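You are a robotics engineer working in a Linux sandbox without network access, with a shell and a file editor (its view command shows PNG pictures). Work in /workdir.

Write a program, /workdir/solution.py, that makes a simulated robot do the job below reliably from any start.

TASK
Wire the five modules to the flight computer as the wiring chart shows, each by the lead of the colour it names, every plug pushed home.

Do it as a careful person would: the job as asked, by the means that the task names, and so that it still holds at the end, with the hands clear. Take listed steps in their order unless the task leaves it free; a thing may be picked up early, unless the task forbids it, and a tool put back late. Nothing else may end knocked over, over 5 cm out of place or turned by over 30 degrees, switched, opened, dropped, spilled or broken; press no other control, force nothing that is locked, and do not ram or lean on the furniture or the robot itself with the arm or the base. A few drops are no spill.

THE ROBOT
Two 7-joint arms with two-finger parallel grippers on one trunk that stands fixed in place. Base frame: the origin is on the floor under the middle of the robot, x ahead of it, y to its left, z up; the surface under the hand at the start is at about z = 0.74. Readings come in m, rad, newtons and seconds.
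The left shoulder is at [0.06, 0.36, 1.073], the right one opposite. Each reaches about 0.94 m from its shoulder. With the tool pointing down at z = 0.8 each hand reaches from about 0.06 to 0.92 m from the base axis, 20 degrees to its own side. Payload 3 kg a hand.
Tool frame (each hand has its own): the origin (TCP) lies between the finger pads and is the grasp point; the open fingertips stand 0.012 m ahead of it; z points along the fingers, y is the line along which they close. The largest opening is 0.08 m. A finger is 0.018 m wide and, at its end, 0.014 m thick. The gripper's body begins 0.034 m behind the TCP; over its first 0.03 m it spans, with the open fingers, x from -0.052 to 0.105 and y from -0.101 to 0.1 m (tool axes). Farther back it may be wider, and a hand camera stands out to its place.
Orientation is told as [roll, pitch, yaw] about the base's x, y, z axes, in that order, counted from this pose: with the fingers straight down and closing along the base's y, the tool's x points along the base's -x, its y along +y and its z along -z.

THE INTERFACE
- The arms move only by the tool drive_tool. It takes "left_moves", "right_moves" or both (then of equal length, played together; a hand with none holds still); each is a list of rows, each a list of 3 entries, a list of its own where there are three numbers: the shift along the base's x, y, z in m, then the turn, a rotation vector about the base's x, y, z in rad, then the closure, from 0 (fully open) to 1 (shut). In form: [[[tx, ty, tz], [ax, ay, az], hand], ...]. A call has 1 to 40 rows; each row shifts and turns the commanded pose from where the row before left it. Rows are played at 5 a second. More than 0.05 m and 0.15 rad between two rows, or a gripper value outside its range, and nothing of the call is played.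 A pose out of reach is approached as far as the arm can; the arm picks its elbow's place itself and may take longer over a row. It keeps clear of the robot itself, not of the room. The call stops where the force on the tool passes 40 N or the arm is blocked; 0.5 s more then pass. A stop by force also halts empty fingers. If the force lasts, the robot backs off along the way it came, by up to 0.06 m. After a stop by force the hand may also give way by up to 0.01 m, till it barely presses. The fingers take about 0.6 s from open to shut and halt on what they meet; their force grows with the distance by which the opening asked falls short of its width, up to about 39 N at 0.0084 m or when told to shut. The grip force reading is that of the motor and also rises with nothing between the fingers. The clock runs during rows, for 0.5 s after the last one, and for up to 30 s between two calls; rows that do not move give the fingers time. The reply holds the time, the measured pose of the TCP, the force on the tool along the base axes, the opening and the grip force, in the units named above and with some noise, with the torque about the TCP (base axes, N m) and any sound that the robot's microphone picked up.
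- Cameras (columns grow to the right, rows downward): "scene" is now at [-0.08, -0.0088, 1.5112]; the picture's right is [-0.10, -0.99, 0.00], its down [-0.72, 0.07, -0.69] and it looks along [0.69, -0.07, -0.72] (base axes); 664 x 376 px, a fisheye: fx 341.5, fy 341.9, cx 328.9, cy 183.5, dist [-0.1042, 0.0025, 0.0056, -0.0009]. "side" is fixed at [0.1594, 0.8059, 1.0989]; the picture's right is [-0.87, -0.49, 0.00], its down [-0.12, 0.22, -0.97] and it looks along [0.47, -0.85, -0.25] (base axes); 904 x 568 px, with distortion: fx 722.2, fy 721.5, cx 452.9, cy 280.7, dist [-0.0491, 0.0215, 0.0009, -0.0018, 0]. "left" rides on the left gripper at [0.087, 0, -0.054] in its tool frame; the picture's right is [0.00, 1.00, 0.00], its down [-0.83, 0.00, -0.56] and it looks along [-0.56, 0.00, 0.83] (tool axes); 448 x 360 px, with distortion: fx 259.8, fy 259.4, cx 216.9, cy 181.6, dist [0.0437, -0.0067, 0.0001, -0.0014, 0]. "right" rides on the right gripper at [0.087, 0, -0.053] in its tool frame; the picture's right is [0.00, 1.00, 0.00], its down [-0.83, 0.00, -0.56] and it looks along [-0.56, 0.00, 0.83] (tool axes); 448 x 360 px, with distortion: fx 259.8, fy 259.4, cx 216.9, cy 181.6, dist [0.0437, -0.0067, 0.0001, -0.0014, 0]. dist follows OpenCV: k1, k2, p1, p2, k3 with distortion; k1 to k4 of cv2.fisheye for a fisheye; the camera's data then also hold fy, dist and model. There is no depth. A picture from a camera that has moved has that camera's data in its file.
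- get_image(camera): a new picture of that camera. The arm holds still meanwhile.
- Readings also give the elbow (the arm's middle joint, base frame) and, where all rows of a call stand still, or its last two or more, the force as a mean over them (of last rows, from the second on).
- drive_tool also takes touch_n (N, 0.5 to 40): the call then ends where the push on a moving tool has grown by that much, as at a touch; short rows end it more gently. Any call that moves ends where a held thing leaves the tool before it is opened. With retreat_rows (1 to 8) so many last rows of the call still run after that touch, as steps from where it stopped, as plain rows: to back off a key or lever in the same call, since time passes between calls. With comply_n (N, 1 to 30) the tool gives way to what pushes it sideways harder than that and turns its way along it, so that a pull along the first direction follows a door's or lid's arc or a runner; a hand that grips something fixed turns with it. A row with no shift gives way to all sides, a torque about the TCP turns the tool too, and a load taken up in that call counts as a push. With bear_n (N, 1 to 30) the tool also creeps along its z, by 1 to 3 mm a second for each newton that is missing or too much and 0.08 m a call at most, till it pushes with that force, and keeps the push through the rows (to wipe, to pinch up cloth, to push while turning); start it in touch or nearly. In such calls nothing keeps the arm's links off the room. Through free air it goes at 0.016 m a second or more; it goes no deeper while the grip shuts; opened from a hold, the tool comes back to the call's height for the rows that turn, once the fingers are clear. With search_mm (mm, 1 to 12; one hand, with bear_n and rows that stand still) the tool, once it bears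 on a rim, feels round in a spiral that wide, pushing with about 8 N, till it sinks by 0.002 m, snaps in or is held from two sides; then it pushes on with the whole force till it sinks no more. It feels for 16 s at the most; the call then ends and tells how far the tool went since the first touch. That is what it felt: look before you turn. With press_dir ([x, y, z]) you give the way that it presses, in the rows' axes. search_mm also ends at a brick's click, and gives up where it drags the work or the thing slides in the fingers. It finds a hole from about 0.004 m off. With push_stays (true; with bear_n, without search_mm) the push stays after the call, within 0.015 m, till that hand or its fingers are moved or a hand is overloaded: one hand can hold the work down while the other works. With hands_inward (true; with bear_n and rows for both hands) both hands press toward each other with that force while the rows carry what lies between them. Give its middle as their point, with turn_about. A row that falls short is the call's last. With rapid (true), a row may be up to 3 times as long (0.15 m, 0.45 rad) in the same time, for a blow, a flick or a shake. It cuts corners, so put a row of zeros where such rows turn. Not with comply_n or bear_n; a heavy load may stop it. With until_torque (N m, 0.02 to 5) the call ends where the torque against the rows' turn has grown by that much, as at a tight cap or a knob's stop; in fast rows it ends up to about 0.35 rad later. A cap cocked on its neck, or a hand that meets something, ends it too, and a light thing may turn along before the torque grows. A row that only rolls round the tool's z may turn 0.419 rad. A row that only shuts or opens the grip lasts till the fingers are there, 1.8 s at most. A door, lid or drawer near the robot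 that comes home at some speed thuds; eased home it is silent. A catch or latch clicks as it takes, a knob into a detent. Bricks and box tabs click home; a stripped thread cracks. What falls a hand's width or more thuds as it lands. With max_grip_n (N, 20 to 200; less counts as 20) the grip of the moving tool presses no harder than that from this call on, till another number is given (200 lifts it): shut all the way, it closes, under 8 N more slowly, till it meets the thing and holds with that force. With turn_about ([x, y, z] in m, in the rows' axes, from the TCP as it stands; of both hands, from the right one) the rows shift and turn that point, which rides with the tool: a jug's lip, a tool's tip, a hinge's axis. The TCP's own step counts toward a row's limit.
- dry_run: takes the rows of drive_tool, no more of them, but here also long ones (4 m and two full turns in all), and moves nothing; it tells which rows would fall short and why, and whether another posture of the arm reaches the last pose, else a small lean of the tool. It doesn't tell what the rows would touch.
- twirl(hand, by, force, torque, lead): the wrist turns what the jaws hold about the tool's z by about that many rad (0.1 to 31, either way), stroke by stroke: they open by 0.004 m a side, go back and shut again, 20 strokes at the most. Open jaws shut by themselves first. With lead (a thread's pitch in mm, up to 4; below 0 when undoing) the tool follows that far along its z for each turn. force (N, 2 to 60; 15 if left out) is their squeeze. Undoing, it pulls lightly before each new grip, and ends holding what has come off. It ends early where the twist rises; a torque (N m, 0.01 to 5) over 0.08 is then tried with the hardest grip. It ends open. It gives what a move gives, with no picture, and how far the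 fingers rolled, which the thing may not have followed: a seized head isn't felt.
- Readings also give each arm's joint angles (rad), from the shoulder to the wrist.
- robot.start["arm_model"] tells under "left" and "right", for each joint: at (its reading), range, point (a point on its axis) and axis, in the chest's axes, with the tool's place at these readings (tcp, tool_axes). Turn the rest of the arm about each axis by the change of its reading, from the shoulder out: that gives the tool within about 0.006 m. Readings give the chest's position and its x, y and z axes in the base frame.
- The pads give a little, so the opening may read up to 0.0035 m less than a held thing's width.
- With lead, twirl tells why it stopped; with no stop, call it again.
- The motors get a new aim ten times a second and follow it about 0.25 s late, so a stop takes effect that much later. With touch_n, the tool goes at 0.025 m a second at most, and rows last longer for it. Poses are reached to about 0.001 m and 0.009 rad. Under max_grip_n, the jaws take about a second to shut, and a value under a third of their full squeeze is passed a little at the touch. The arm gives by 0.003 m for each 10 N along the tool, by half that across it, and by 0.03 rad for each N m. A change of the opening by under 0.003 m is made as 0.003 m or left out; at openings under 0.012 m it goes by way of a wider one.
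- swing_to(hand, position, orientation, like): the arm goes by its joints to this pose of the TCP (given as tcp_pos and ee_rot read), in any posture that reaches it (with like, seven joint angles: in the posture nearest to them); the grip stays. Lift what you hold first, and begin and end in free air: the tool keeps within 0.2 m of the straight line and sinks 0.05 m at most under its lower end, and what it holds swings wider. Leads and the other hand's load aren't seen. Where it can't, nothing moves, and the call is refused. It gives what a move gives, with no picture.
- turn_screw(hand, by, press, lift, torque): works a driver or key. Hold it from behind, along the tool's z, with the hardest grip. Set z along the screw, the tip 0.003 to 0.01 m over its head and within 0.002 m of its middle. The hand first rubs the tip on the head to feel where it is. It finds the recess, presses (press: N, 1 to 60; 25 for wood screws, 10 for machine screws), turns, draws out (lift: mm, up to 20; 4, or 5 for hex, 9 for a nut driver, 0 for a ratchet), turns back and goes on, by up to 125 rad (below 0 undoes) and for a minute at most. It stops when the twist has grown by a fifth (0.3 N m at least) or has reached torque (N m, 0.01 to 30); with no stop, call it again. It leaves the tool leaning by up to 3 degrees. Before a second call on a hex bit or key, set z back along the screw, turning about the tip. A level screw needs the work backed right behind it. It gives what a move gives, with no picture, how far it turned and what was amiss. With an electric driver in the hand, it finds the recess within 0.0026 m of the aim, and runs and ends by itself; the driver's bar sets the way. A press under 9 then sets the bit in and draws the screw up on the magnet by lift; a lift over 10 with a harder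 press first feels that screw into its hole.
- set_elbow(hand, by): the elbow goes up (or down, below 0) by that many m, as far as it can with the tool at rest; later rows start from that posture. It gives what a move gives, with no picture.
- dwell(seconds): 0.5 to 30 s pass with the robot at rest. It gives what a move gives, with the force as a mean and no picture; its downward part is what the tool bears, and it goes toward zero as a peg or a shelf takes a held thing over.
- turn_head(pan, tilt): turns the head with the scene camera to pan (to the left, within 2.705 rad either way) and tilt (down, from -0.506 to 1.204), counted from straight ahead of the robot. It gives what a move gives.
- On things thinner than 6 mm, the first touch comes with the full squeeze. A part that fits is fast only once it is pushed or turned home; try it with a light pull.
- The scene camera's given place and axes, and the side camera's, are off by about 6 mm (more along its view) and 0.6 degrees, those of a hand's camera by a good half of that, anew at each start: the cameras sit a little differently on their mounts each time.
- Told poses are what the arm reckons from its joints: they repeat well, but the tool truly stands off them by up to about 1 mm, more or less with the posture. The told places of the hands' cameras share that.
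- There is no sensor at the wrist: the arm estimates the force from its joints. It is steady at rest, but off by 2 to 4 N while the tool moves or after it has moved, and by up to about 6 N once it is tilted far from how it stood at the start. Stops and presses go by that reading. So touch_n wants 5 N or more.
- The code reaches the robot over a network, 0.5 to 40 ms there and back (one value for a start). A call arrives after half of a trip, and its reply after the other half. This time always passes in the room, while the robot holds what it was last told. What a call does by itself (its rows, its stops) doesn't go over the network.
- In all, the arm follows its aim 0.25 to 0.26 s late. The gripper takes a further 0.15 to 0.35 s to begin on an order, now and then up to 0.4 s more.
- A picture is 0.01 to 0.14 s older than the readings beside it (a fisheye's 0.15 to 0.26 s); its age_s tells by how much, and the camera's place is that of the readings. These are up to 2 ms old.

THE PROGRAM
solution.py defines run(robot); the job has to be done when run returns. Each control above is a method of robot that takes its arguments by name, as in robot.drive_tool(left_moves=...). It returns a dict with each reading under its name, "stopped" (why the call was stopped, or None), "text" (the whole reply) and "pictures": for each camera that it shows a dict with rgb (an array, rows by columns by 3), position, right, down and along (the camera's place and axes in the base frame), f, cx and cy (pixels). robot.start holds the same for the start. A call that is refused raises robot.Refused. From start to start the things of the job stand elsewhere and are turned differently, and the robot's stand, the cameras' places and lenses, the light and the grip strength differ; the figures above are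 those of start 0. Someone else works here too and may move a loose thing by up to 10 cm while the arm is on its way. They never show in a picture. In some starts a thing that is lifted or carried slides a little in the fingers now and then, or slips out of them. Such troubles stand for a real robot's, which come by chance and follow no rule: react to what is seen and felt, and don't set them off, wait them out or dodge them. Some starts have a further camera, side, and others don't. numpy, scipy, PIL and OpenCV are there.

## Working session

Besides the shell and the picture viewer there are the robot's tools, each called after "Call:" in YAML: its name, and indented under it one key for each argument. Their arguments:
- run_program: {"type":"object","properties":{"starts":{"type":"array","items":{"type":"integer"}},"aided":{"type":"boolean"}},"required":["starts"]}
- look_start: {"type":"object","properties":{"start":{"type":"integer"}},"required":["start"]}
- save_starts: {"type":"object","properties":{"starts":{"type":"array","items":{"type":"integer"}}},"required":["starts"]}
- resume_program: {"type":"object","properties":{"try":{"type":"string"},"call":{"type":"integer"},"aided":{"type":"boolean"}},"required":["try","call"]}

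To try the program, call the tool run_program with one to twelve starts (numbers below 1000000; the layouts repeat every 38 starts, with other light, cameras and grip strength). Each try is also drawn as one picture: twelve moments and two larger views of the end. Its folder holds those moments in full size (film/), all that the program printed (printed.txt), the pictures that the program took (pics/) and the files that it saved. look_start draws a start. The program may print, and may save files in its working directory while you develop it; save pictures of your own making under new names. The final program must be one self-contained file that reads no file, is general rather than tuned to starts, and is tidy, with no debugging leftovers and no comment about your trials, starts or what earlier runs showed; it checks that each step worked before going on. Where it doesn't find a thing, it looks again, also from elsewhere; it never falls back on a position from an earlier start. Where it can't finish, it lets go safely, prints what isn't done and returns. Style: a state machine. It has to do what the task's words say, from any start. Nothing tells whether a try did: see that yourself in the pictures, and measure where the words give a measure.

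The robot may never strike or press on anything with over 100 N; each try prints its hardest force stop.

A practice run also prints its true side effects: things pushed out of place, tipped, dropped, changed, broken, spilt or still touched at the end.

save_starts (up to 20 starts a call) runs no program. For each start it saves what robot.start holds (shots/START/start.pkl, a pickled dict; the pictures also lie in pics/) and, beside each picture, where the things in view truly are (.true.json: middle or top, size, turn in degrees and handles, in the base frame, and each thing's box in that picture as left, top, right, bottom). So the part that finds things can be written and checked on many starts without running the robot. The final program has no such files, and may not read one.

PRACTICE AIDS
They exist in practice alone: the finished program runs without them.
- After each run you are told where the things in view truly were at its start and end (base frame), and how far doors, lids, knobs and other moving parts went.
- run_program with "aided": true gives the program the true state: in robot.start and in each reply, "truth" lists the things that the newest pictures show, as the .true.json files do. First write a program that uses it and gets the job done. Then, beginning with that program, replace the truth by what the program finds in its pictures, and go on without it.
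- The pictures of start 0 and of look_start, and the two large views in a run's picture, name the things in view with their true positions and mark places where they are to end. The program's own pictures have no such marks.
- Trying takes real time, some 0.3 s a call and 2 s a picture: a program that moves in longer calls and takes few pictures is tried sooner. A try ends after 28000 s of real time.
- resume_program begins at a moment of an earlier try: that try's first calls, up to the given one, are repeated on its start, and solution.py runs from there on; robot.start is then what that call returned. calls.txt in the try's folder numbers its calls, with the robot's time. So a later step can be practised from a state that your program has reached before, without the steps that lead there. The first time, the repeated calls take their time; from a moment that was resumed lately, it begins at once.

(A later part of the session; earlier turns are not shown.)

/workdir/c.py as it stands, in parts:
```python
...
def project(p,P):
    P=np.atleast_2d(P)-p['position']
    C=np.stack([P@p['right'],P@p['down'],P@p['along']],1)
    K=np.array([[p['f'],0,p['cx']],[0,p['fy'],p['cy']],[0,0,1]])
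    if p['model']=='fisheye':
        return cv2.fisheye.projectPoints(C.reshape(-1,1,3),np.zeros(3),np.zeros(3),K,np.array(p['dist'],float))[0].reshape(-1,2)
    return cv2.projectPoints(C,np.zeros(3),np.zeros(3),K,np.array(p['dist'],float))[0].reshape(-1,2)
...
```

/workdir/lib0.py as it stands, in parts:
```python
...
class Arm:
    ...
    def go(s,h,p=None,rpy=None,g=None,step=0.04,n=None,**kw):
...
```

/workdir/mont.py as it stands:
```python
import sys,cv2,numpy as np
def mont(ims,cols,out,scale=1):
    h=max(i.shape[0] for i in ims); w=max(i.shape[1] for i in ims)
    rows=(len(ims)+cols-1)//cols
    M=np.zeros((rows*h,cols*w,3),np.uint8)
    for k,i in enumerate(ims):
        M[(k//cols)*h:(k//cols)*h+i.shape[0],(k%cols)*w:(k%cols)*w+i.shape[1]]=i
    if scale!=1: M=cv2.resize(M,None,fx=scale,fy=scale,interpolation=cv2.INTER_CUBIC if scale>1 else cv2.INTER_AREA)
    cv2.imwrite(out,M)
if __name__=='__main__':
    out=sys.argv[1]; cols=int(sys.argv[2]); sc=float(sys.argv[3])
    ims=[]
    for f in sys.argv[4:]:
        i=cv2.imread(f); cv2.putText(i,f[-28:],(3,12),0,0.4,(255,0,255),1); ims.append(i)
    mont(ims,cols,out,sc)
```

View /workdir/v/a.png

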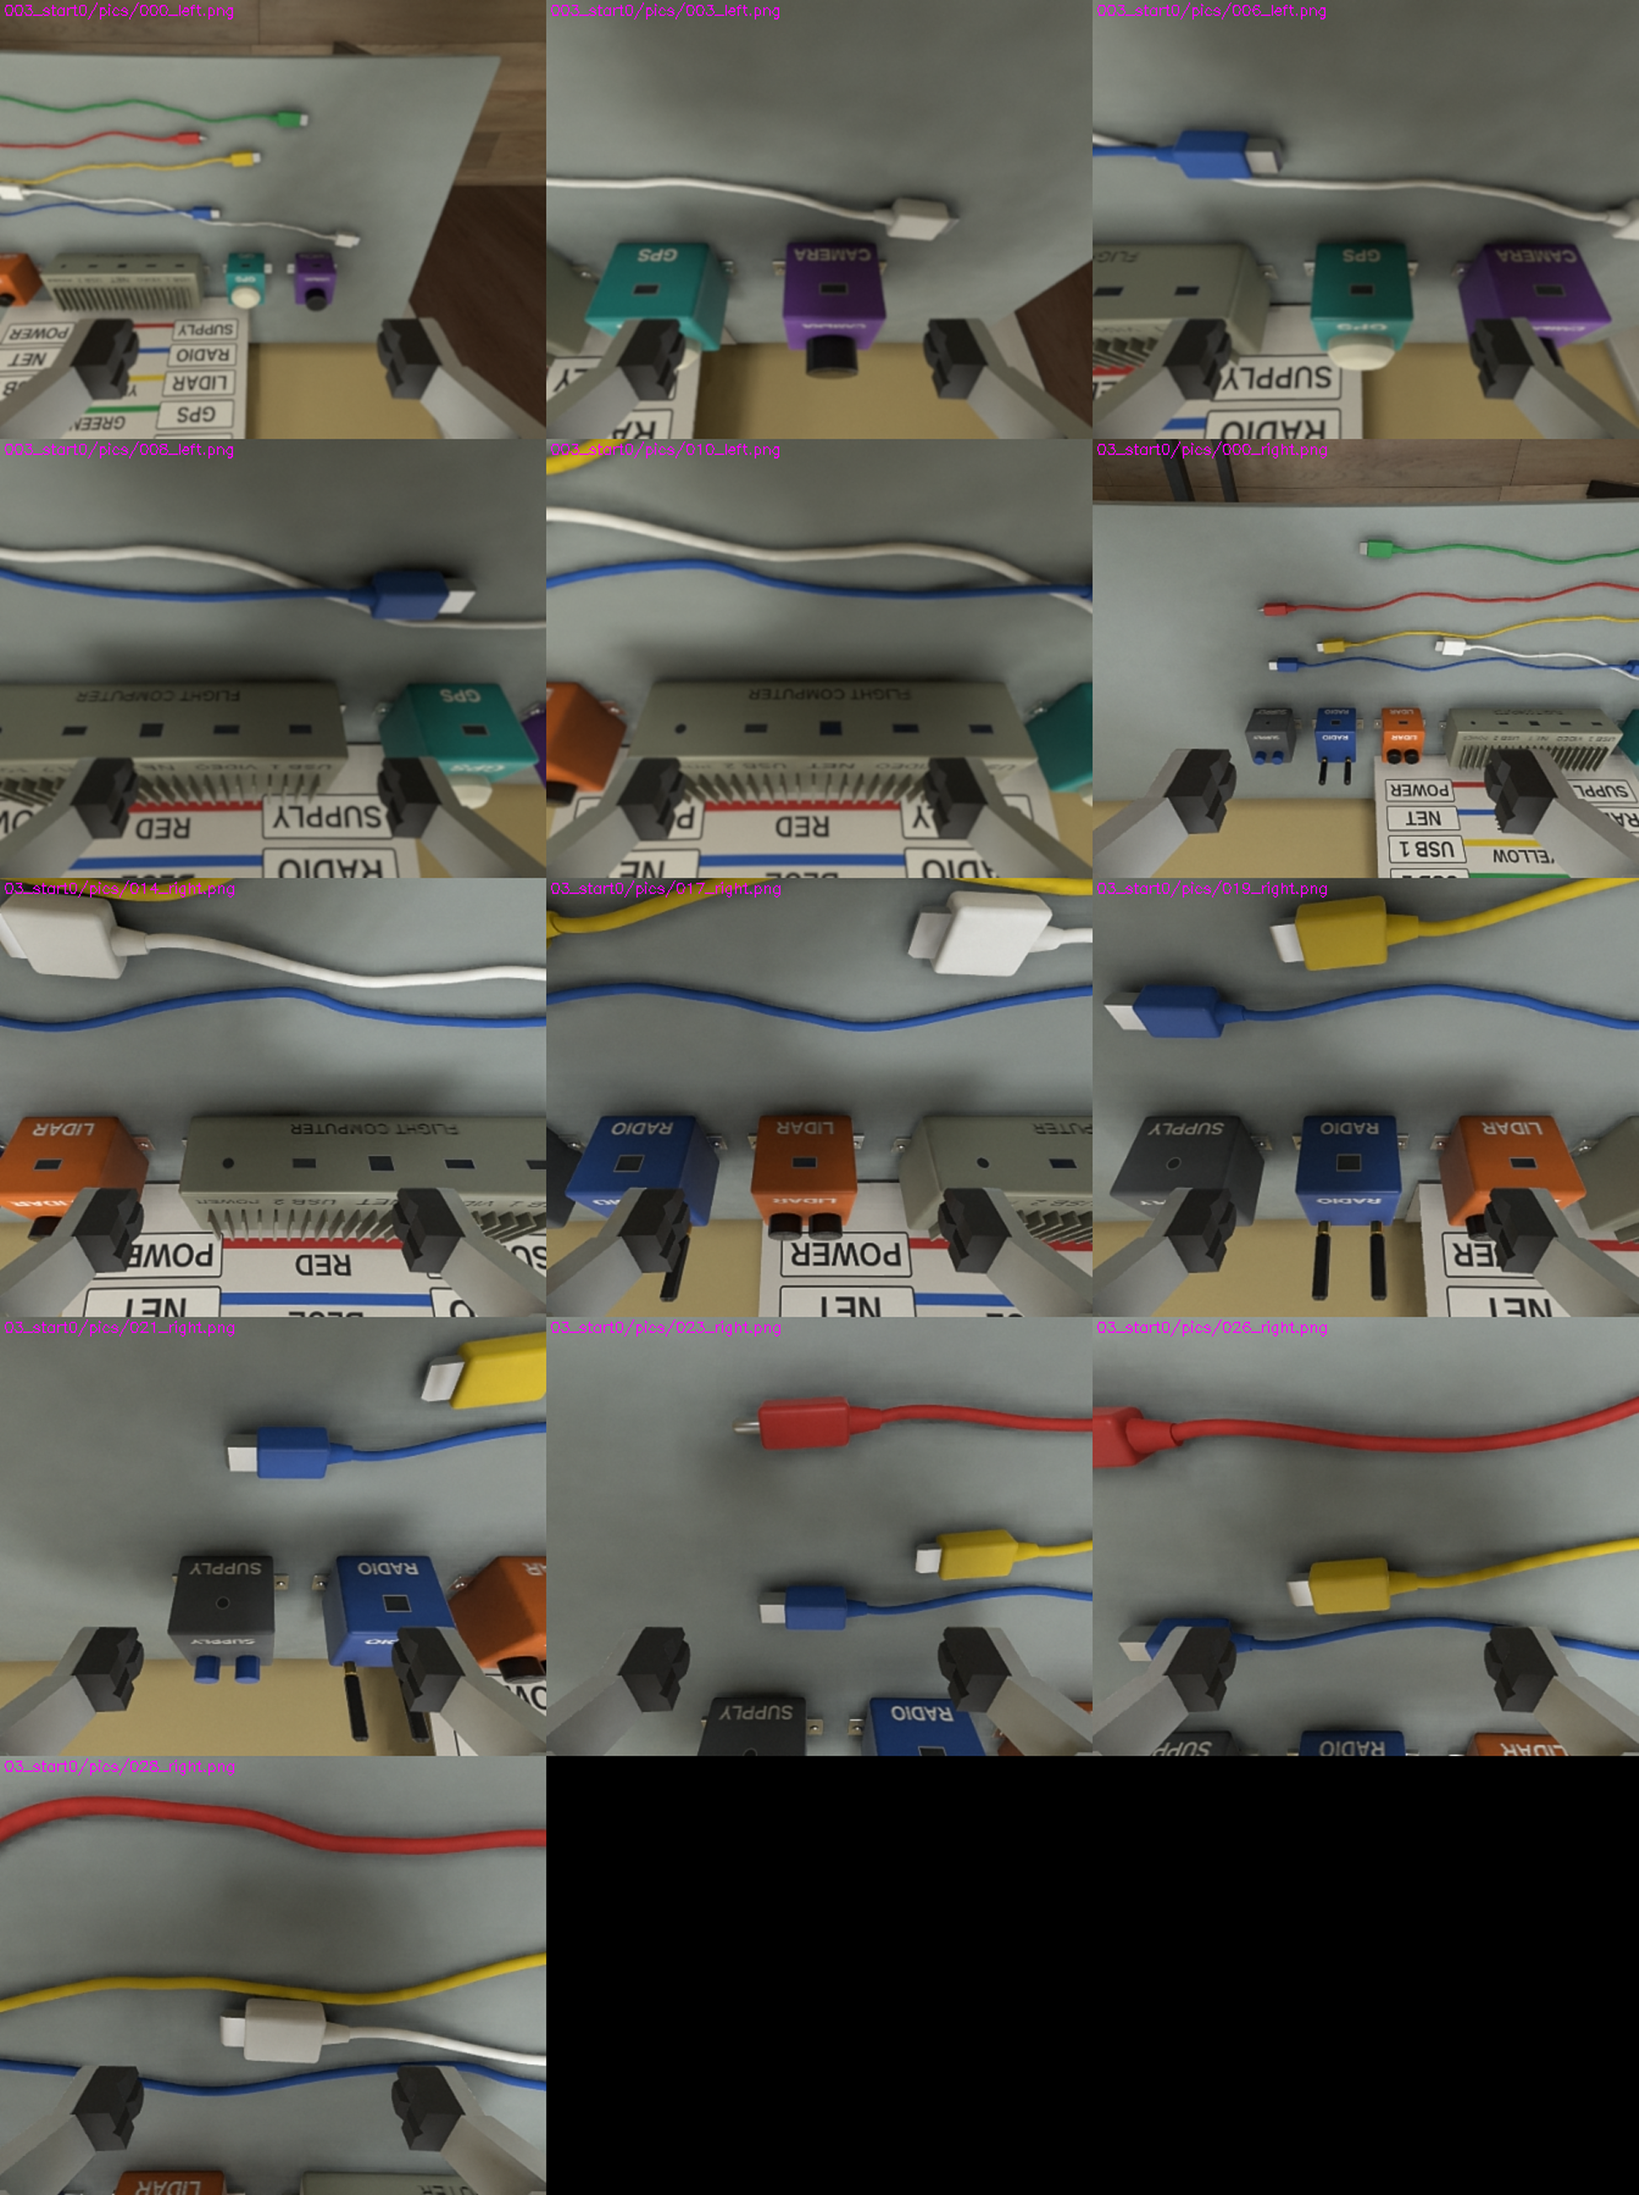

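View /workdir/runs/003_start0/film.png

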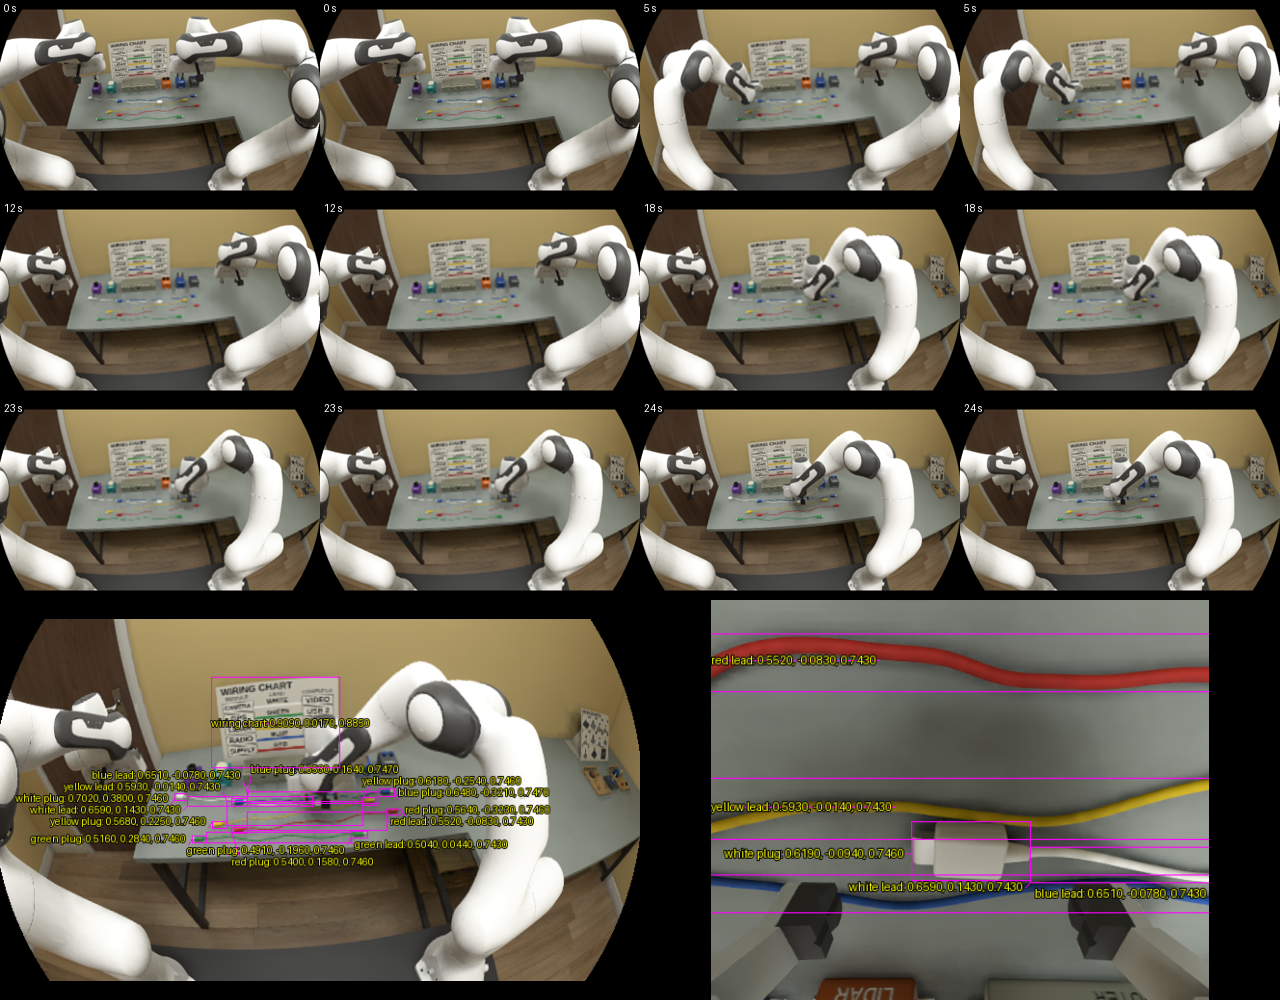

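```bash
cd /workdir; cat > geo.py <<'E'
import cv2,json,numpy as np
class Pic:
    def __init__(s,d,rgb=None):
        s.rgb=d['rgb'] if rgb is None else rgb
        s.p=np.array(d['position'],float)
        M=np.array([d['right'],d['down'],d['along']],float)
        u,_,vt=np.linalg.svd(M); s.R=u@vt
        s.K=np.array([[d['f'],0,d['cx']],[0,d['fy'],d['cy']],[0,0,1.]]); s.dist=np.array(d['dist'],float); s.fish=d['model']=='fisheye'
    def proj(s,P):
        P=np.asarray(P,float); sh=P.shape[:-1]
        C=((P.reshape(-1,3)-s.p)@s.R.T)
        if s.fish: u=cv2.fisheye.projectPoints(C.reshape(-1,1,3),np.zeros(3),np.zeros(3),s.K,s.dist)[0]
        else:
            x=C[:,0]/C[:,2]; y=C[:,1]/C[:,2]; r=x*x+y*y; k1,k2,p1,p2,k3=s.dist
            g=1+r*(k1+r*(k2+r*k3))
            u=np.stack([s.K[0,0]*(x*g+2*p1*x*y+p2*(r+2*x*x))+s.K[0,2],s.K[1,1]*(y*g+p1*(r+2*y*y)+2*p2*x*y)+s.K[1,2]],1)
        return u.reshape(sh+(2,))
    def ray(s,uv):
        uv=np.asarray(uv,float).reshape(-1,1,2)
        n=(cv2.fisheye.undistortPoints if s.fish else cv2.undistortPoints)(uv,s.K,s.dist).reshape(-1,2)
        d=np.c_[n,np.ones(len(n))]@s.R
        return d/np.linalg.norm(d,axis=1,keepdims=True)
    def on(s,uv,axis,val):
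        d=s.ray(uv); return s.p+d*((val-s.p[axis])/d[:,axis])[:,None]
    def warp(s,o,a,b,na,nb):
        P=np.array(o)+np.arange(na)[None,:,None]*np.array(a)+np.arange(nb)[:,None,None]*np.array(b)
        u=s.proj(P).astype(np.float32)
        return cv2.remap(s.rgb,u[...,0],u[...,1],cv2.INTER_CUBIC)
def load(f):
    f=f.replace('.png','')
    return Pic(json.load(open(f+'.json')),cv2.imread(f+'.png')[...,::-1].copy())
def tri(obs):
    A=np.zeros((3,3));b=np.zeros(3)
    for p,uv in obs:
        d=p.ray(uv)[0]; M=np.eye(3)-np.outer(d,d); A+=M; b+=M@p.p
    X=np.linalg.solve(A,b)
    return X,[np.round(p.proj(X)-uv,1) for p,uv in obs]
def save(f,rgb): cv2.imwrite(f,np.ascontiguousarray(rgb[...,::-1]))
E
python3 - <<'E'
from geo import *
from mont import mont
D='runs/003_start0/pics/'
k=550.7/448
L=lambda n:load(D+n)
def uv(x,y,c,r): return np.array([(x-c*550.7)/k,(y-r*442.4)/k])-0.5
print('cam',tri([(L('003_left'),uv(840,291,1,0)),(L('006_left'),uv(1562,292,2,0))]))
print('gps',tri([(L('003_left'),uv(650,291,1,0)),(L('006_left'),uv(1373,292,2,0)),(L('008_left'),uv(479,735,0,1))]))
print('usb1',tri([(L('006_left'),uv(1196,293,2,0)),(L('008_left'),uv(303,734,0,1)),(L('010_left'),uv(989,734,1,1))]))
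print('video',tri([(L('008_left'),uv(228,735,0,1)),(L('010_left'),uv(913,734,1,1))]))
print('net',tri([(L('008_left'),uv(152,736,0,1)),(L('010_left'),uv(837,734,1,1))]))
print('usb2',tri([(L('008_left'),uv(75,736,0,1)),(L('010_left'),uv(762,734,1,1))]))
print('power',tri([(L('014_right'),uv(230,1172,0,2)),(L('017_right'),uv(991,1172,1,2))]))
print('lidar',tri([(L('014_right'),uv(48,1173,0,2)),(L('017_right'),uv(811,1171,1,2)),(L('019_right'),uv(1535,1171,2,2))]))
print('radio',tri([(L('017_right'),uv(634,1172,1,2)),(L('019_right'),uv(1359,1171,2,2)),(L('021_right'),uv(399,1615,0,3))]))
print('supply',tri([(L('019_right'),uv(1183,1171,2,2)),(L('021_right'),uv(225,1615,0,3))]))
ims=[]
for n,y in(('003_left',.41),('008_left',.2),('014_right',.07),('017_right',-.08),('019_right',-.16),('021_right',-.2)):
    ims.append(L(n).warp([0.757,y,0.80],[0,-.00025,0],[0,0,-.00025],900,260)[...,::-1])
mont(ims,2,'v/a.png')
E
```

```text
cam (array([0.73461886, 0.33253815, 0.77251531]), [array([-0. , -0.3]), array([0. , 0.3])])
gps (array([0.73584351, 0.22303566, 0.77224239]), [array([0.6, 0.8]), array([-1. ,  0.1]), array([ 0.6, -0.9])])
usb1 (array([0.73718858, 0.12100825, 0.77181635]), [array([0.2, 0.4]), array([-0.6, -0.4]), array([0.4, 0.1])])
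video (array([0.73839371, 0.07715143, 0.77184184]), [array([ 0. , -0.4]), array([0. , 0.4])])
net (array([0.73908563, 0.0324345 , 0.77175623]), [array([ 0. , -0.5]), array([0. , 0.5])])
usb2 (array([ 0.7392498 , -0.01202594,  0.7713987 ]), [array([ 0. , -0.3]), array([-0. ,  0.3])])
power (array([ 0.73030016, -0.05103659,  0.77291512]), [array([-0. ,  0.3]), array([-0. , -0.3])])
lidar (array([ 0.73180002, -0.15333139,  0.7718981 ]), [array([0.2, 0.2]), array([-0.3, -0.3]), array([0.2, 0.1])])
radio (array([ 0.73165489, -0.25378313,  0.77203004]), [array([-0.7, -0.1]), array([ 1.1, -0.1]), array([-0.7,  0.2])])
supply (array([ 0.72852606, -0.35266677,  0.77311493]), [array([-0. ,  0.3]), array([ 0. , -0.3])])
```

View /workdir/v/a.png

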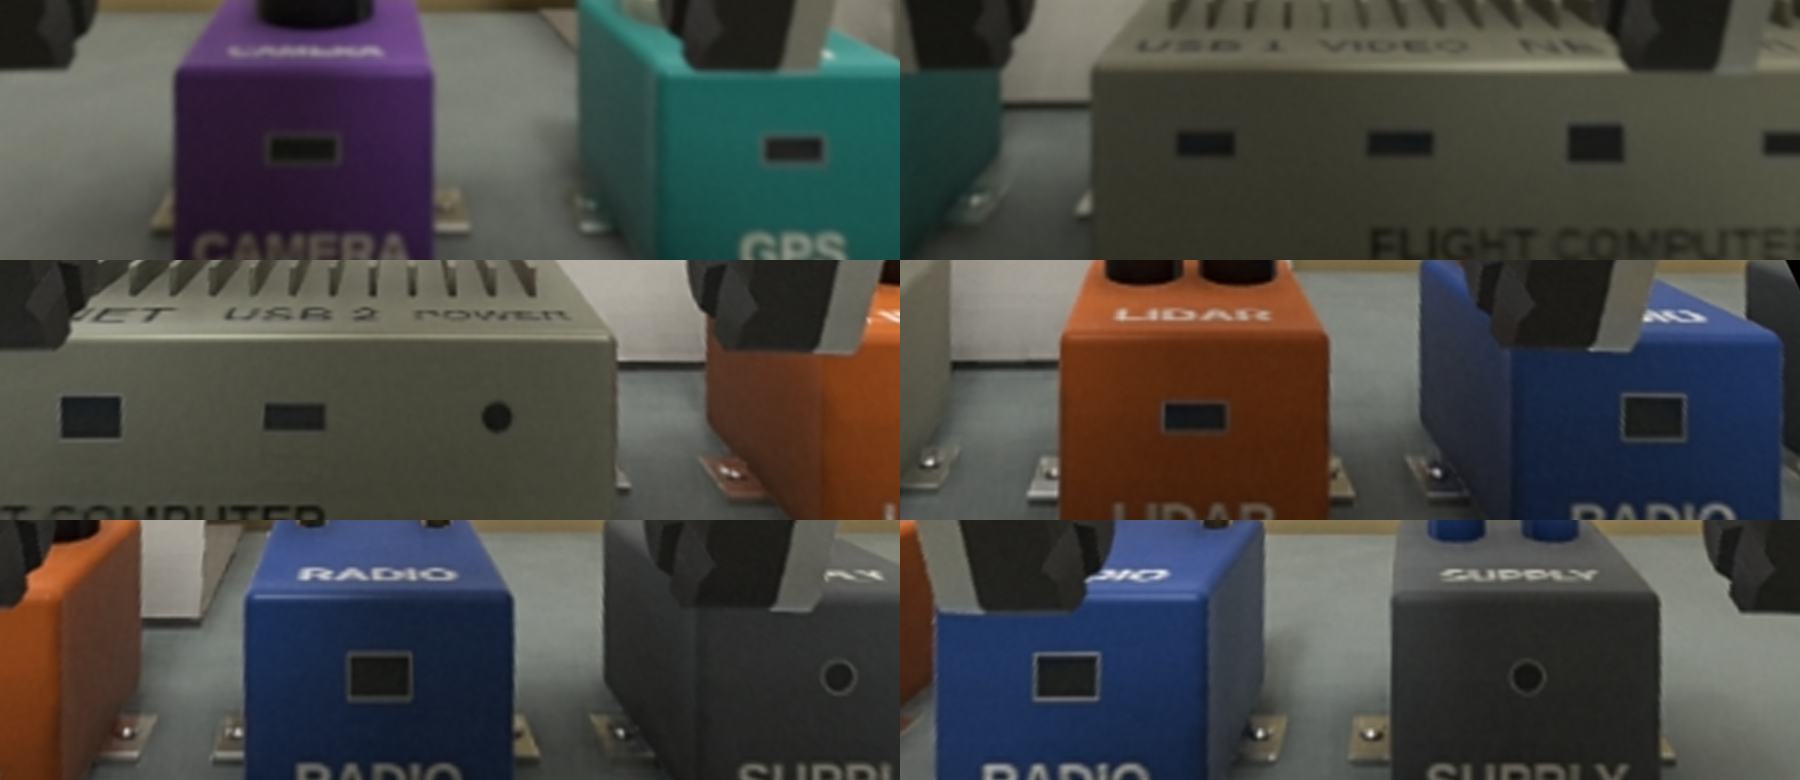

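```bash
cd /workdir; cat lib0.py > solution.py; cat >> solution.py <<'E'
def plugs(o,c):
    return [t for t in o['truth'] if t['name']==c+' plug']
def run(robot):
    a=Arm(robot)
    a.go('left',[0.45,0.35,1.0])
    t=min(plugs(robot.start,'green'),key=lambda t:t['centre'][1])
    c=np.array(t['centre']); hd=np.radians(90+t['yaw']); hd=(hd+np.pi)%(2*np.pi)-np.pi
    f=np.array([np.cos(hd),np.sin(hd),0])
    a.go('right',c+[0,0,0.07],[0,0,hd]); robot.get_image(camera='right')
    a.go('right',c+[0,0,0.025]+0.03*f,[0,0,hd]); robot.get_image(camera='right')
    a.go('right',c+[0,0,0.025]+0.07*f,[0,0,hd]); robot.get_image(camera='right')
    a.go('right',c+[0,0,0.03],[0,0,hd],g=0.6); robot.get_image(camera='right')
    o=a.go('right',[c[0],c[1],0.755],step=0.01); robot.get_image(camera='right')
    o=a.go('right',[c[0],c[1],0.745],step=0.002,touch_n=6); print(o['text'])
    o=a.go('right',a.pos['right']+[0,0,0.001],step=0.002)
    o=a.go('right',g=1); print(o['text']); robot.get_image(camera='right')
    o=a.go('right',a.pos['right']+[0,0,0.04],step=0.01); robot.get_image(camera='right'); print(plugs(o,'green'))
    o=a.go('right',[0.55,-0.1,0.82],[0,0,0],step=0.02); o=robot.get_image(camera='right'); robot.get_image(camera='side'); 
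    o=a.go('right',[0.55,-0.05,0.9],[0,0,0],step=0.02)
    # left camera looks at the right hand from the side
    o=a.go('left',[0.55,0.16,0.93],[0,-0.95,-np.pi/2],step=0.03); robot.get_image(camera='left')
    o=a.go('left',[0.55,0.08,0.86],[0,-0.95,-np.pi/2],step=0.03); robot.get_image(camera='left')
    robot.get_image(camera='side')
    o=a.go('right',[0.55,-0.05,0.9],[0,0,np.pi/2],step=0.02); robot.get_image(camera='left')
    o=a.go('right',[0.55,0.0,0.9],[0,0,np.pi/2],step=0.02); robot.get_image(camera='left')
    o=a.go('right',[0.55,0.0,0.9],[0,0,1.0],step=0.02); robot.get_image(camera='left')
    o=robot.get_image(camera='scene')
    print(o.keys())
    o=robot.dwell(seconds=0.5); print(o['truth'])
E
```

```text
(no output)
```

Call:
run_program:
  starts: [0]
  aided: true

```text
start 0: the program ran to its end; ended at 29 s after 34 calls; force stops 0; side effects: dw green lead b is still touched; picture: runs/004_start0/film.png
truly, at the start (base frame, m): white lead middle [0.659, 0.143, 0.743]; white plug middle [0.702, 0.38, 0.746], turned -10.0 degrees; white plug middle [0.619, -0.094, 0.746], turned 176.0 degrees; green lead middle [0.504, 0.044, 0.743]; green plug middle [0.516, 0.284, 0.746], turned -3.0 degrees; green plug middle [0.491, -0.196, 0.746], turned 177.0 degrees; yellow lead middle [0.593, -0.014, 0.743]; yellow plug middle [0.568, 0.225, 0.746], turned 6.0 degrees; yellow plug middle [0.618, -0.254, 0.746], turned -174.0 degrees; blue lead middle [0.651, -0.078, 0.743]; blue plug middle [0.653, 0.164, 0.747], turned -1.0 degrees; blue plug middle [0.648, -0.321, 0.747], turned 179.0 degrees; red lead middle [0.552, -0.083, 0.743]; red plug middle [0.54, 0.158, 0.746], turned 3.0 degrees; red plug middle [0.564, -0.323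, 0.746], turned -177.0 degrees
truly, at the end (base frame, m): white lead middle [0.659, 0.143, 0.743]; white plug middle [0.702, 0.38, 0.746], turned -10.0 degrees; white plug middle [0.619, -0.094, 0.746], turned 176.0 degrees; green lead middle [0.492, 0.032, 0.789]; green plug middle [0.504, 0.24, 0.748], turned -175.0 degrees; green plug middle [0.549, 0.0, 0.893], turned -33.0 degrees; yellow lead middle [0.593, -0.014, 0.743]; yellow plug middle [0.568, 0.225, 0.746], turned 6.0 degrees; yellow plug middle [0.618, -0.254, 0.746], turned -174.0 degrees; blue lead middle [0.651, -0.078, 0.743]; blue plug middle [0.653, 0.164, 0.747], turned -1.0 degrees; blue plug middle [0.648, -0.321, 0.747], turned 179.0 degrees; red lead middle [0.552, -0.083, 0.743]; red plug middle [0.54, 0.158, 0.746], turned 3.0 degrees; red plug middle [0.564, -0.323, 0.746], turned -177.0 degrees; wiring chart middle [0.909, 0.017, 0.885], turned -89.0 degrees
text', 'taken', 'truth', 'pictures'])
[{'name': 'white lead', 'centre': [0.659, 0.143, 0.743], 'corners': [[0.62, -0.072, 0.746], [0.62, -0.072, 0.746], [0.699, 0.359, 0.746], [0.699, 0.359, 0.746]], 'top_z': 0.746}, {'name': 'white plug', 'centre': [0.702, 0.38, 0.746], 'size': [0.021, 0.013, 0.047], 'yaw': -10.0, 'tilt': 90, 'foot_top_z': [0.74, 0.753]}, {'name': 'white plug', 'centre': [0.619, -0.094, 0.746], 'size': [0.021, 0.013, 0.047], 'yaw': 176.0, 'tilt': 90, 'foot_top_z': [0.74, 0.753]}, {'name': 'green lead', 'centre': [0.492, 0.032, 0.789], 'corners': [[0.474, -0.067, 0.81], [0.503, -0.064, 0.864], [0.502, 0.219, 0.748], [0.502, 0.219, 0.748]], 'top_z': 0.893}, {'name': 'green plug', 'centre': [0.504, 0.24, 0.748], 'size': [0.017, 0.012, 0.047], 'yaw': -175.0, 'tilt': 90, 'foot_top_z': [0.74, 0.757]}, {'name': 'green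 plug', 'centre': [0.549, 0.0, 0.893], 'size': [0.017, 0.012, 0.047], 'yaw': -33.0, 'tilt': 91, 'foot_top_z': [0.887, 0.899]}, {'name': 'yellow lead', 'centre': [0.593, -0.014, 0.743], 'corners': [[0.57, 0.203, 0.746], [0.616, -0.232, 0.746], [0.616, -0.232, 0.746], [0.57, 0.203, 0.746]], 'top_z': 0.746}, {'name': 'yellow plug', 'centre': [0.568, 0.225, 0.746], 'size': [0.017, 0.012, 0.047], 'yaw': 6.0, 'tilt': 90, 'foot_top_z': [0.74, 0.752]}, {'name': 'yellow plug', 'centre': [0.618, -0.254, 0.746], 'size': [0.017, 0.012, 0.047], 'yaw': -174.0, 'tilt': 90, 'foot_top_z': [0.74, 0.752]}, {'name': 'blue lead', 'centre': [0.651, -0.078, 0.743], 'corners': [[0.653, 0.141, 0.747], [0.649, -0.297, 0.747], [0.649, -0.297, 0.747], [0.653, 0.141, 0.747]], 'top_z': 0.748}, {'name': 'blue plug', 'centre': [0.653, 0.164, 0.747], 'size': [0.016, 0.015, 0.051], 'yaw': -1.0, 'tilt': 90, 'foot_top_z': [0.74, 0.755]}, {'name': 'blue plug', 'centre': [0.648, -0.321, 0.747], 'size': [0.016, 0.015, 0.051], 'yaw': 179.0, 'tilt': 90, 'foot_top_z': [0.74, 0.755]}, {'name': 'red lead', 'centre': [0.552, -0.083, 0.743], 'corners': [[0.541, 0.136, 0.746], [0.563, -0.301, 0.746], [0.563, -0.301, 0.746], [0.541, 0.136, 0.746]], 'top_z': 0.746}, {'name': 'red plug', 'centre': [0.54, 0.158, 0.746], 'size': [0.013, 0.013, 0.048], 'yaw': 3.0, 'tilt': 90, 'foot_top_z': [0.74, 0.753]}, {'name': 'red plug', 'centre': [0.564, -0.323, 0.746], 'size': [0.013, 0.013, 0.048], 'yaw': -177.0, 'tilt': 90, 'foot_top_z': [0.74, 0.753]}, {'name': 'wiring chart', 'centre': [0.909, 0.017, 0.885], 'size': [0.42, 0.136, 0.29], 'yaw': -89.0, 'tilt': 0, 'foot_top_z': [0.74, 1.03]}]
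```

```bash
cd /workdir; cut -c1-230 runs/004_start0/printed.txt | grep -v -e joint -e chest -e elbow -e ^left_ -e head; python3 mont.py v/a.png 4 1.1 $(ls runs/004_start0/pics/*_right.png runs/004_start0/pics/*_left.png | grep -v 000_); python3 mont.py v/b.png 2 1 $(ls runs/004_start0/pics/*_side.png | grep -v 000_)
```

```text
left t 1.3 goal [0.45 0.35 1.  ] at [0.4501, 0.3497, 1.0] [-0.001, 0.0, 0.0] F [0.6, -0.7, -0.9] op 0.08 0.1 stop None []
right t 4.2 goal [ 0.491 -0.196  0.816] at [0.491, -0.1966, 0.8153] [0.0, -0.005, -1.623] F [0.2, 0.0, -0.7] op 0.08 0.1 stop None []
right t 5.3 goal [ 0.4894 -0.226   0.771 ] at [0.4894, -0.2269, 0.7709] [0.0, -0.002, -1.627] F [1.4, -0.3, -1.2] op 0.08 0.1 stop None []
right t 6.3 goal [ 0.4873 -0.2659  0.771 ] at [0.4869, -0.266, 0.7707] [0.0, 0.0, -1.627] F [-0.5, -0.5, -0.7] op 0.08 0.1 stop None []
right t 7.7 goal [ 0.491 -0.196  0.776] at [0.491, -0.1966, 0.7759] [0.0, 0.002, -1.62] F [-0.4, 0.8, 0.4] op 0.032 0.1 stop None []
right t 8.8 goal [ 0.491 -0.196  0.755] at [0.491, -0.1968, 0.7551] [0.0, 0.002, -1.621] F [-0.5, 0.2, -0.6] op 0.032 0.1 stop None []
right t 10.0 goal [ 0.491 -0.196  0.745] at [0.491, -0.1969, 0.7527] [0.0, 0.0, -1.62] F [-0.7, -0.7, -0.1] op 0.032 0.0 stop stopped in row 4 (right hand): the force on the tool changed by as much as was asked; the commanded pose
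time_s: 10.0
right_tcp_pos: [0.491, -0.1969, 0.7527]
right_ee_rot: [0.0, 0.0, -1.62]
right_contact_force: [-0.7, -0.7, -0.1]
right_torque: [0.15, -0.16, 0.11]
right_opening: 0.032
right_grasp_force: 0.0
stopped in row 4 (right hand): the force on the tool changed by as much as was asked; the commanded pose now lies on the row's line, as far along as the tool got
right t 10.7 goal [ 0.491  -0.1969  0.7537] at [0.4911, -0.1968, 0.7538] [0.0, 0.002, -1.62] F [-0.5, -0.8, -0.4] op 0.032 0.1 stop None []
right t 11.8 goal [ 0.491  -0.1969  0.7537] at [0.491, -0.1968, 0.7537] [0.0, 0.002, -1.62] F [-0.3, -0.6, -0.3] op 0.016 38.8 stop None []
time_s: 11.8
right_tcp_pos: [0.491, -0.1968, 0.7537]
right_ee_rot: [0.0, 0.002, -1.62]
right_contact_force: [-0.3, -0.6, -0.3]
right_mean force: [-0.39, -0.72, -0.35]
right_torque: [0.14, -0.1, 0.01]
right_opening: 0.016
right_grasp_force: 38.8
right t 13.4 goal [ 0.491  -0.1969  0.7937] at [0.4906, -0.1969, 0.7938] [0.0, 0.002, -1.622] F [-0.6, -1.0, -1.0] op 0.016 38.5 stop None []
[{'name': 'green plug', 'centre': [0.516, 0.282, 0.746], 'size': [0.017, 0.012, 0.047], 'yaw': -4.0, 'tilt': 90, 'foot_top_z': [0.74, 0.752]}, {'name': 'green plug', 'centre': [0.491, -0.196, 0.786], 'size': [0.017, 0.012, 0.047],
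right t 16.3 goal [ 0.55 -0.1   0.82] at [0.5496, -0.0997, 0.82] [0.0, 0.002, -0.012] F [-0.2, 0.9, -0.8] op 0.016 38.6 stop None []
right t 17.8 goal [ 0.55 -0.05  0.9 ] at [0.5499, -0.0492, 0.9001] [0.0, 0.002, -0.003] F [-0.2, 0.3, -0.7] op 0.016 38.7 stop None []
left t 20.9 goal [0.55 0.16 0.93] at [0.5501, 0.1598, 0.9303] [-0.002, -0.947, -1.572] F [1.2, -2.9, -2.4] op 0.08 0.0 stop None []
left t 22.2 goal [0.55 0.08 0.86] at [0.5507, 0.0805, 0.8608] [-0.005, -0.949, -1.567] F [0.9, -1.8, -2.7] op 0.08 0.1 stop None []
right t 25.2 goal [ 0.55 -0.05  0.9 ] at [0.5498, -0.0499, 0.8999] [-0.003, 0.0, 1.559] F [0.7, -0.1, -0.3] op 0.016 39.5 stop None []
right t 26.3 goal [0.55 0.   0.9 ] at [0.5498, 0.0009, 0.9003] [-0.002, 0.0, 1.569] F [0.2, -0.2, -0.1] op 0.016 38.7 stop None []
right t 27.8 goal [0.55 0.   0.9 ] at [0.5498, 0.0002, 0.9004] [0.0, -0.004, 1.0] F [0.8, 0.4, -0.9] op 0.016 39.0 stop None []
dict_keys(['stopped', 'text', 'taken', 'truth', 'pictures'])
[{'name': 'white lead', 'centre': [0.659, 0.143, 0.743], 'corners': [[0.62, -0.072, 0.746], [0.62, -0.072, 0.746], [0.699, 0.359, 0.746], [0.699, 0.359, 0.746]], 'top_z': 0.746}, {'name': 'white plug', 'centre': [0.702, 0.38, 0.74
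```

View /workdir/v/a.png

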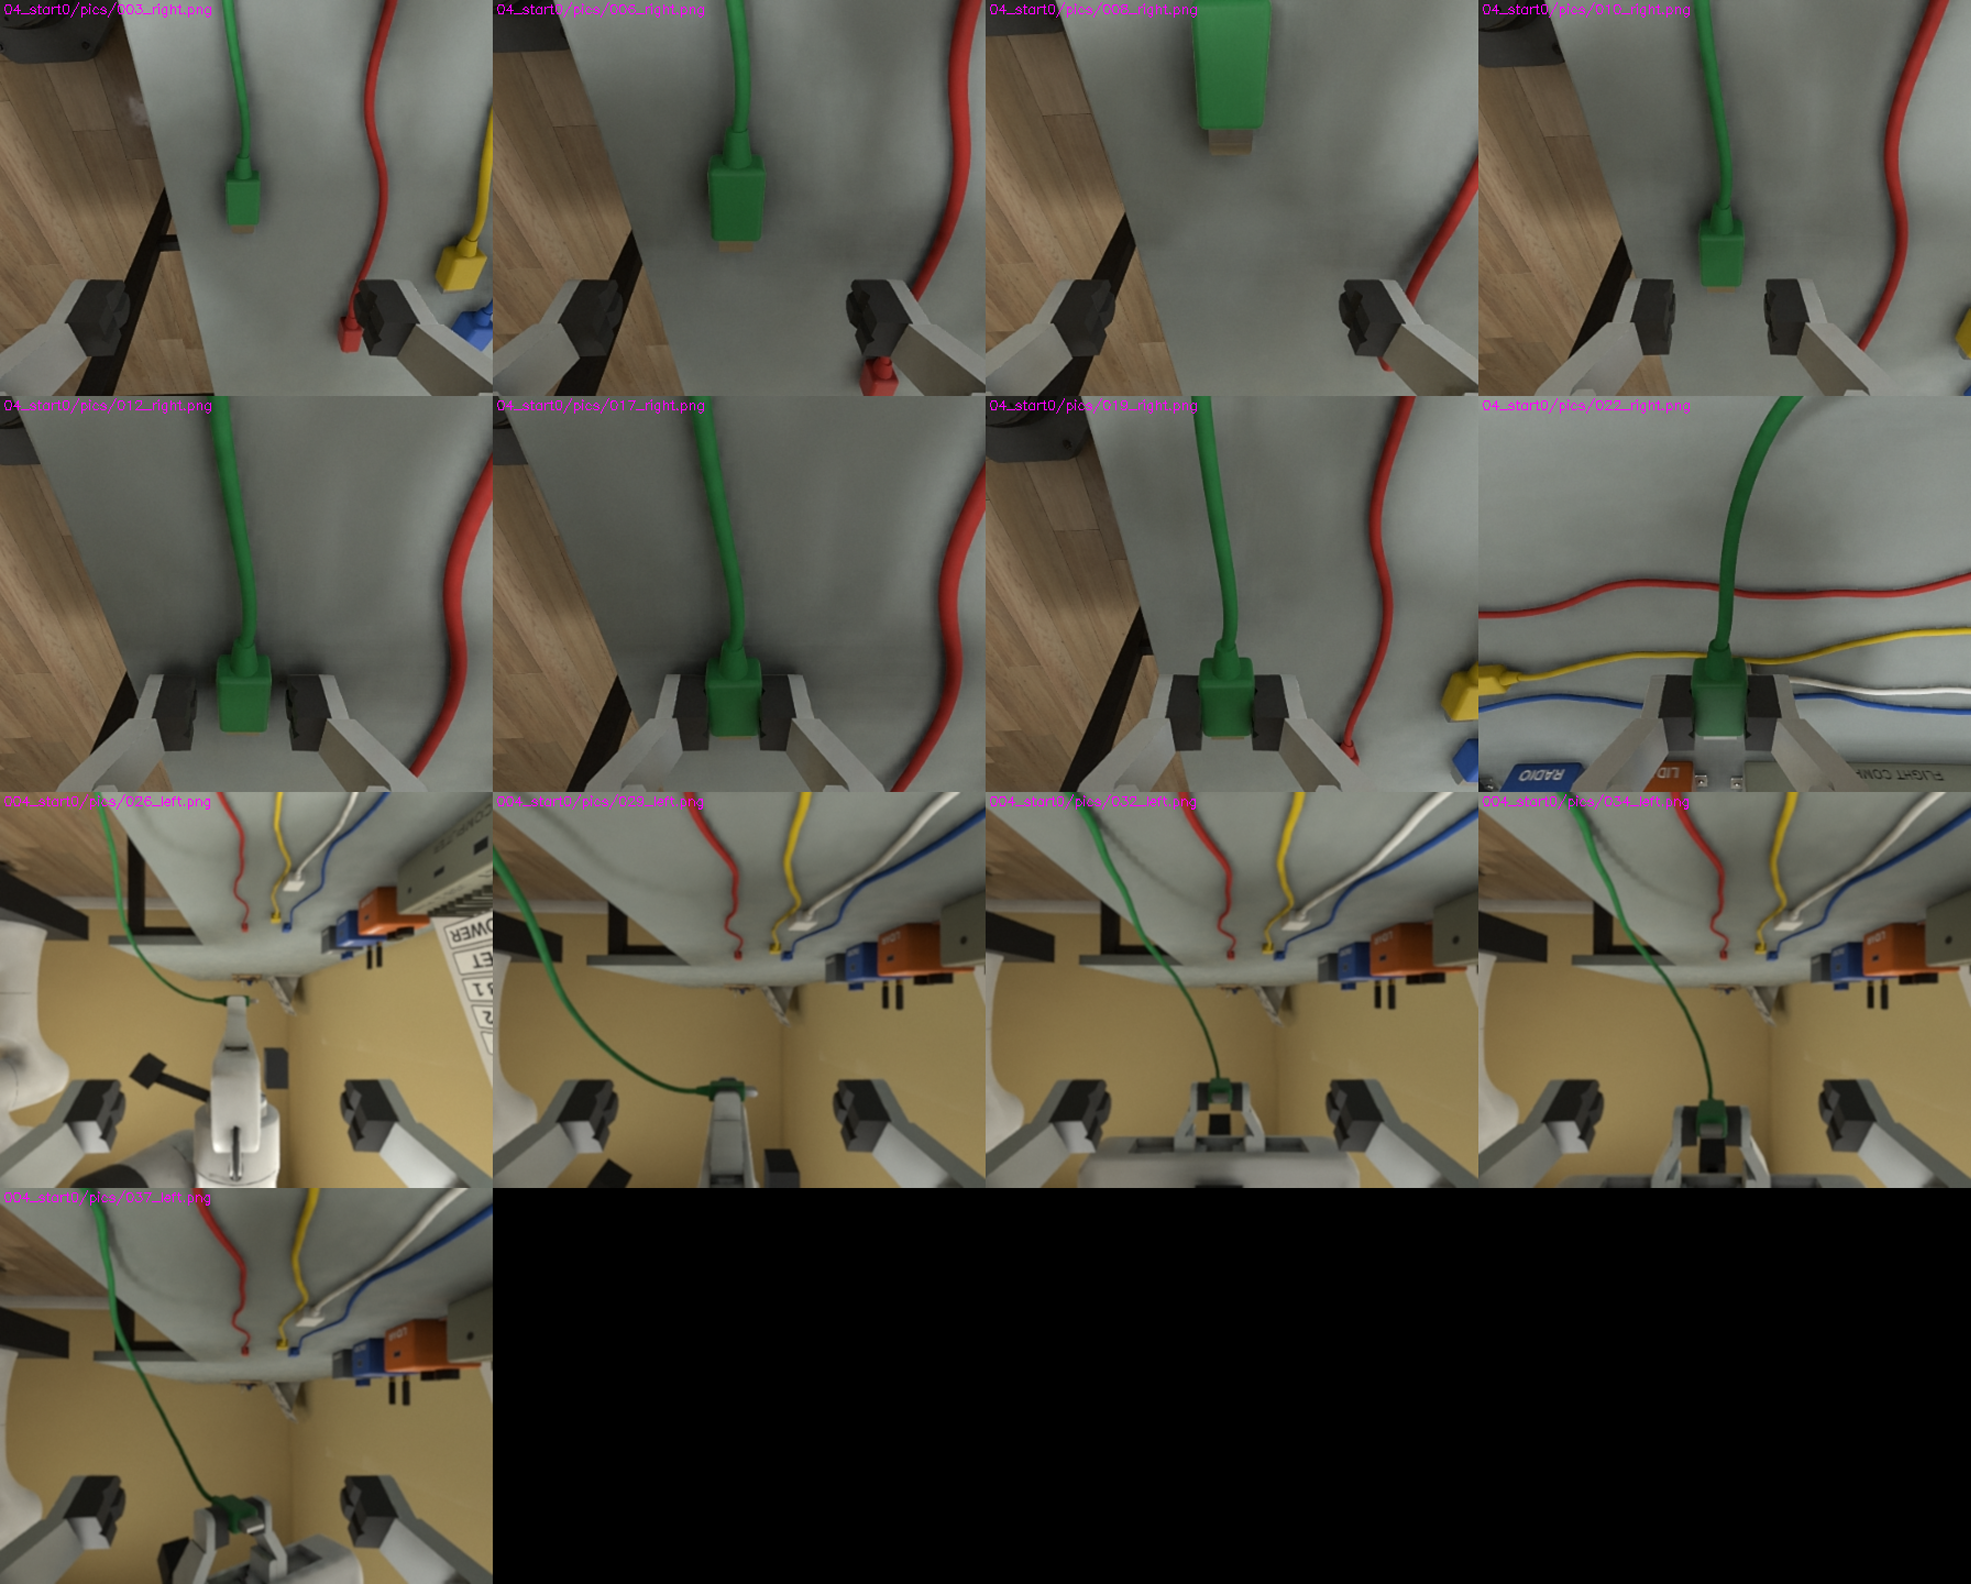

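View /workdir/v/b.png

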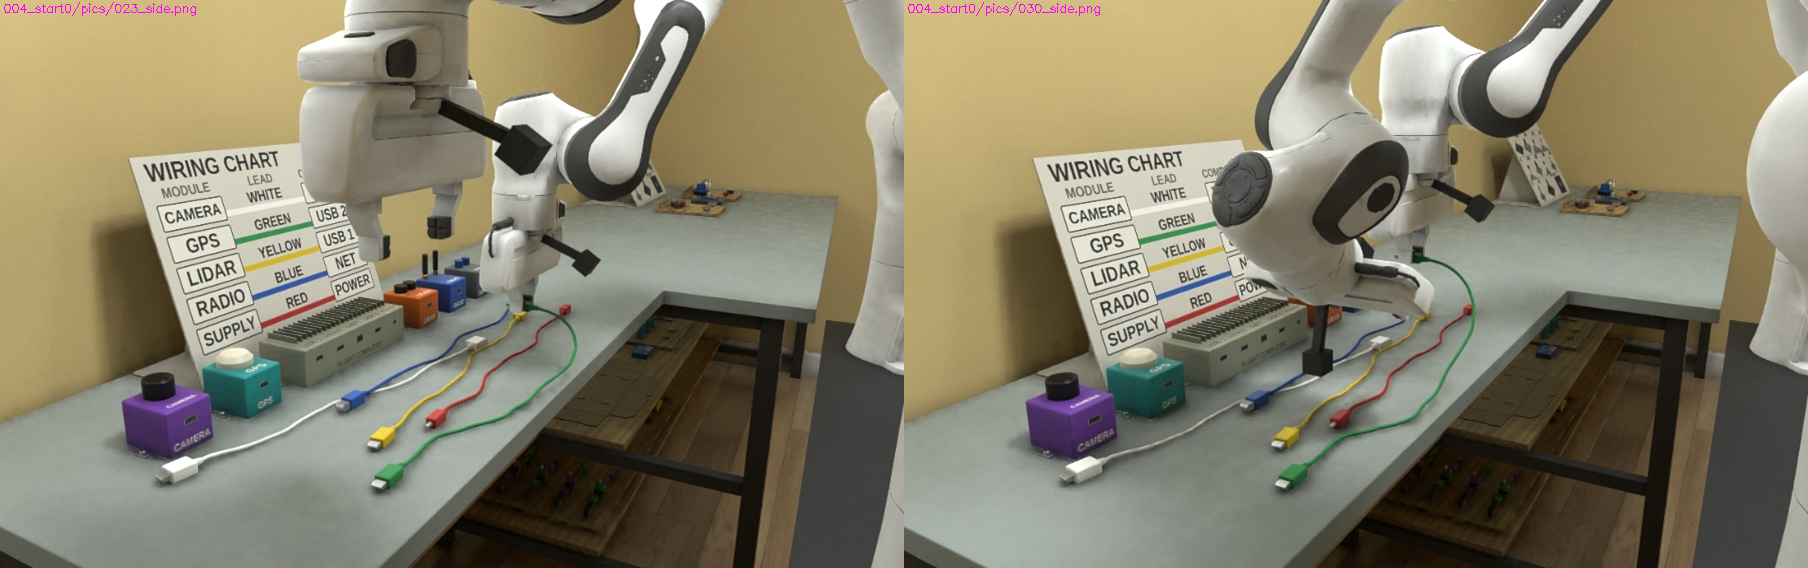

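```bash
cd /workdir; python3 - <<'E'
from geo import *
from mont import mont
D='runs/004_start0/pics/'
ims=[]
# left camera sees right hand: plane y=-0.05
p=load(D+'026_left'); im=p.warp([0.42,-0.05,1.1],[.0004,0,0],[0,0,-.0004],600,600).copy()
for x in np.arange(0.43,0.66,.02): cv2.line(im,(int((x-.42)/.0004),0),(int((x-.42)/.0004),600),(0,255,255) if abs(x-.55)<1e-3 else (90,90,255),1)
for z in np.arange(0.88,1.1,.02): cv2.line(im,(0,int((1.1-z)/.0004)),(600,int((1.1-z)/.0004)),(0,255,255) if abs(z-.9)<1e-3 else (90,90,255),1)
ims.append(im[...,::-1])
p=load(D+'029_left'); ims.append(p.warp([0.505,-0.05,0.96],[.00015,0,0],[0,0,-.00015],600,600)[...,::-1])
p=load(D+'034_left'); ims.append(p.warp([0.505,0.01,0.95],[.00015,0,0],[0,0,-.00015],600,600)[...,::-1])
p=load(D+'037_left'); ims.append(p.warp([0.505,0.01,0.95],[.00015,0,0],[0,0,-.00015],600,600)[...,::-1])
p=load(D+'019_right'); ims.append(cv2.resize(p.rgb[210:360,145:295],None,fx=4,fy=4,interpolation=cv2.INTER_CUBIC)[...,::-1])
p=load(D+'012_right'); ims.append(cv2.resize(p.rgb[210:360,100:250],None,fx=4,fy=4,interpolation=cv2.INTER_CUBIC)[...,::-1])
mont([np.clip((i/255.)**.7*255,0,255).astype(np.uint8) for i in ims],3,'v/a.png')
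E
```

```text
(no output)
```

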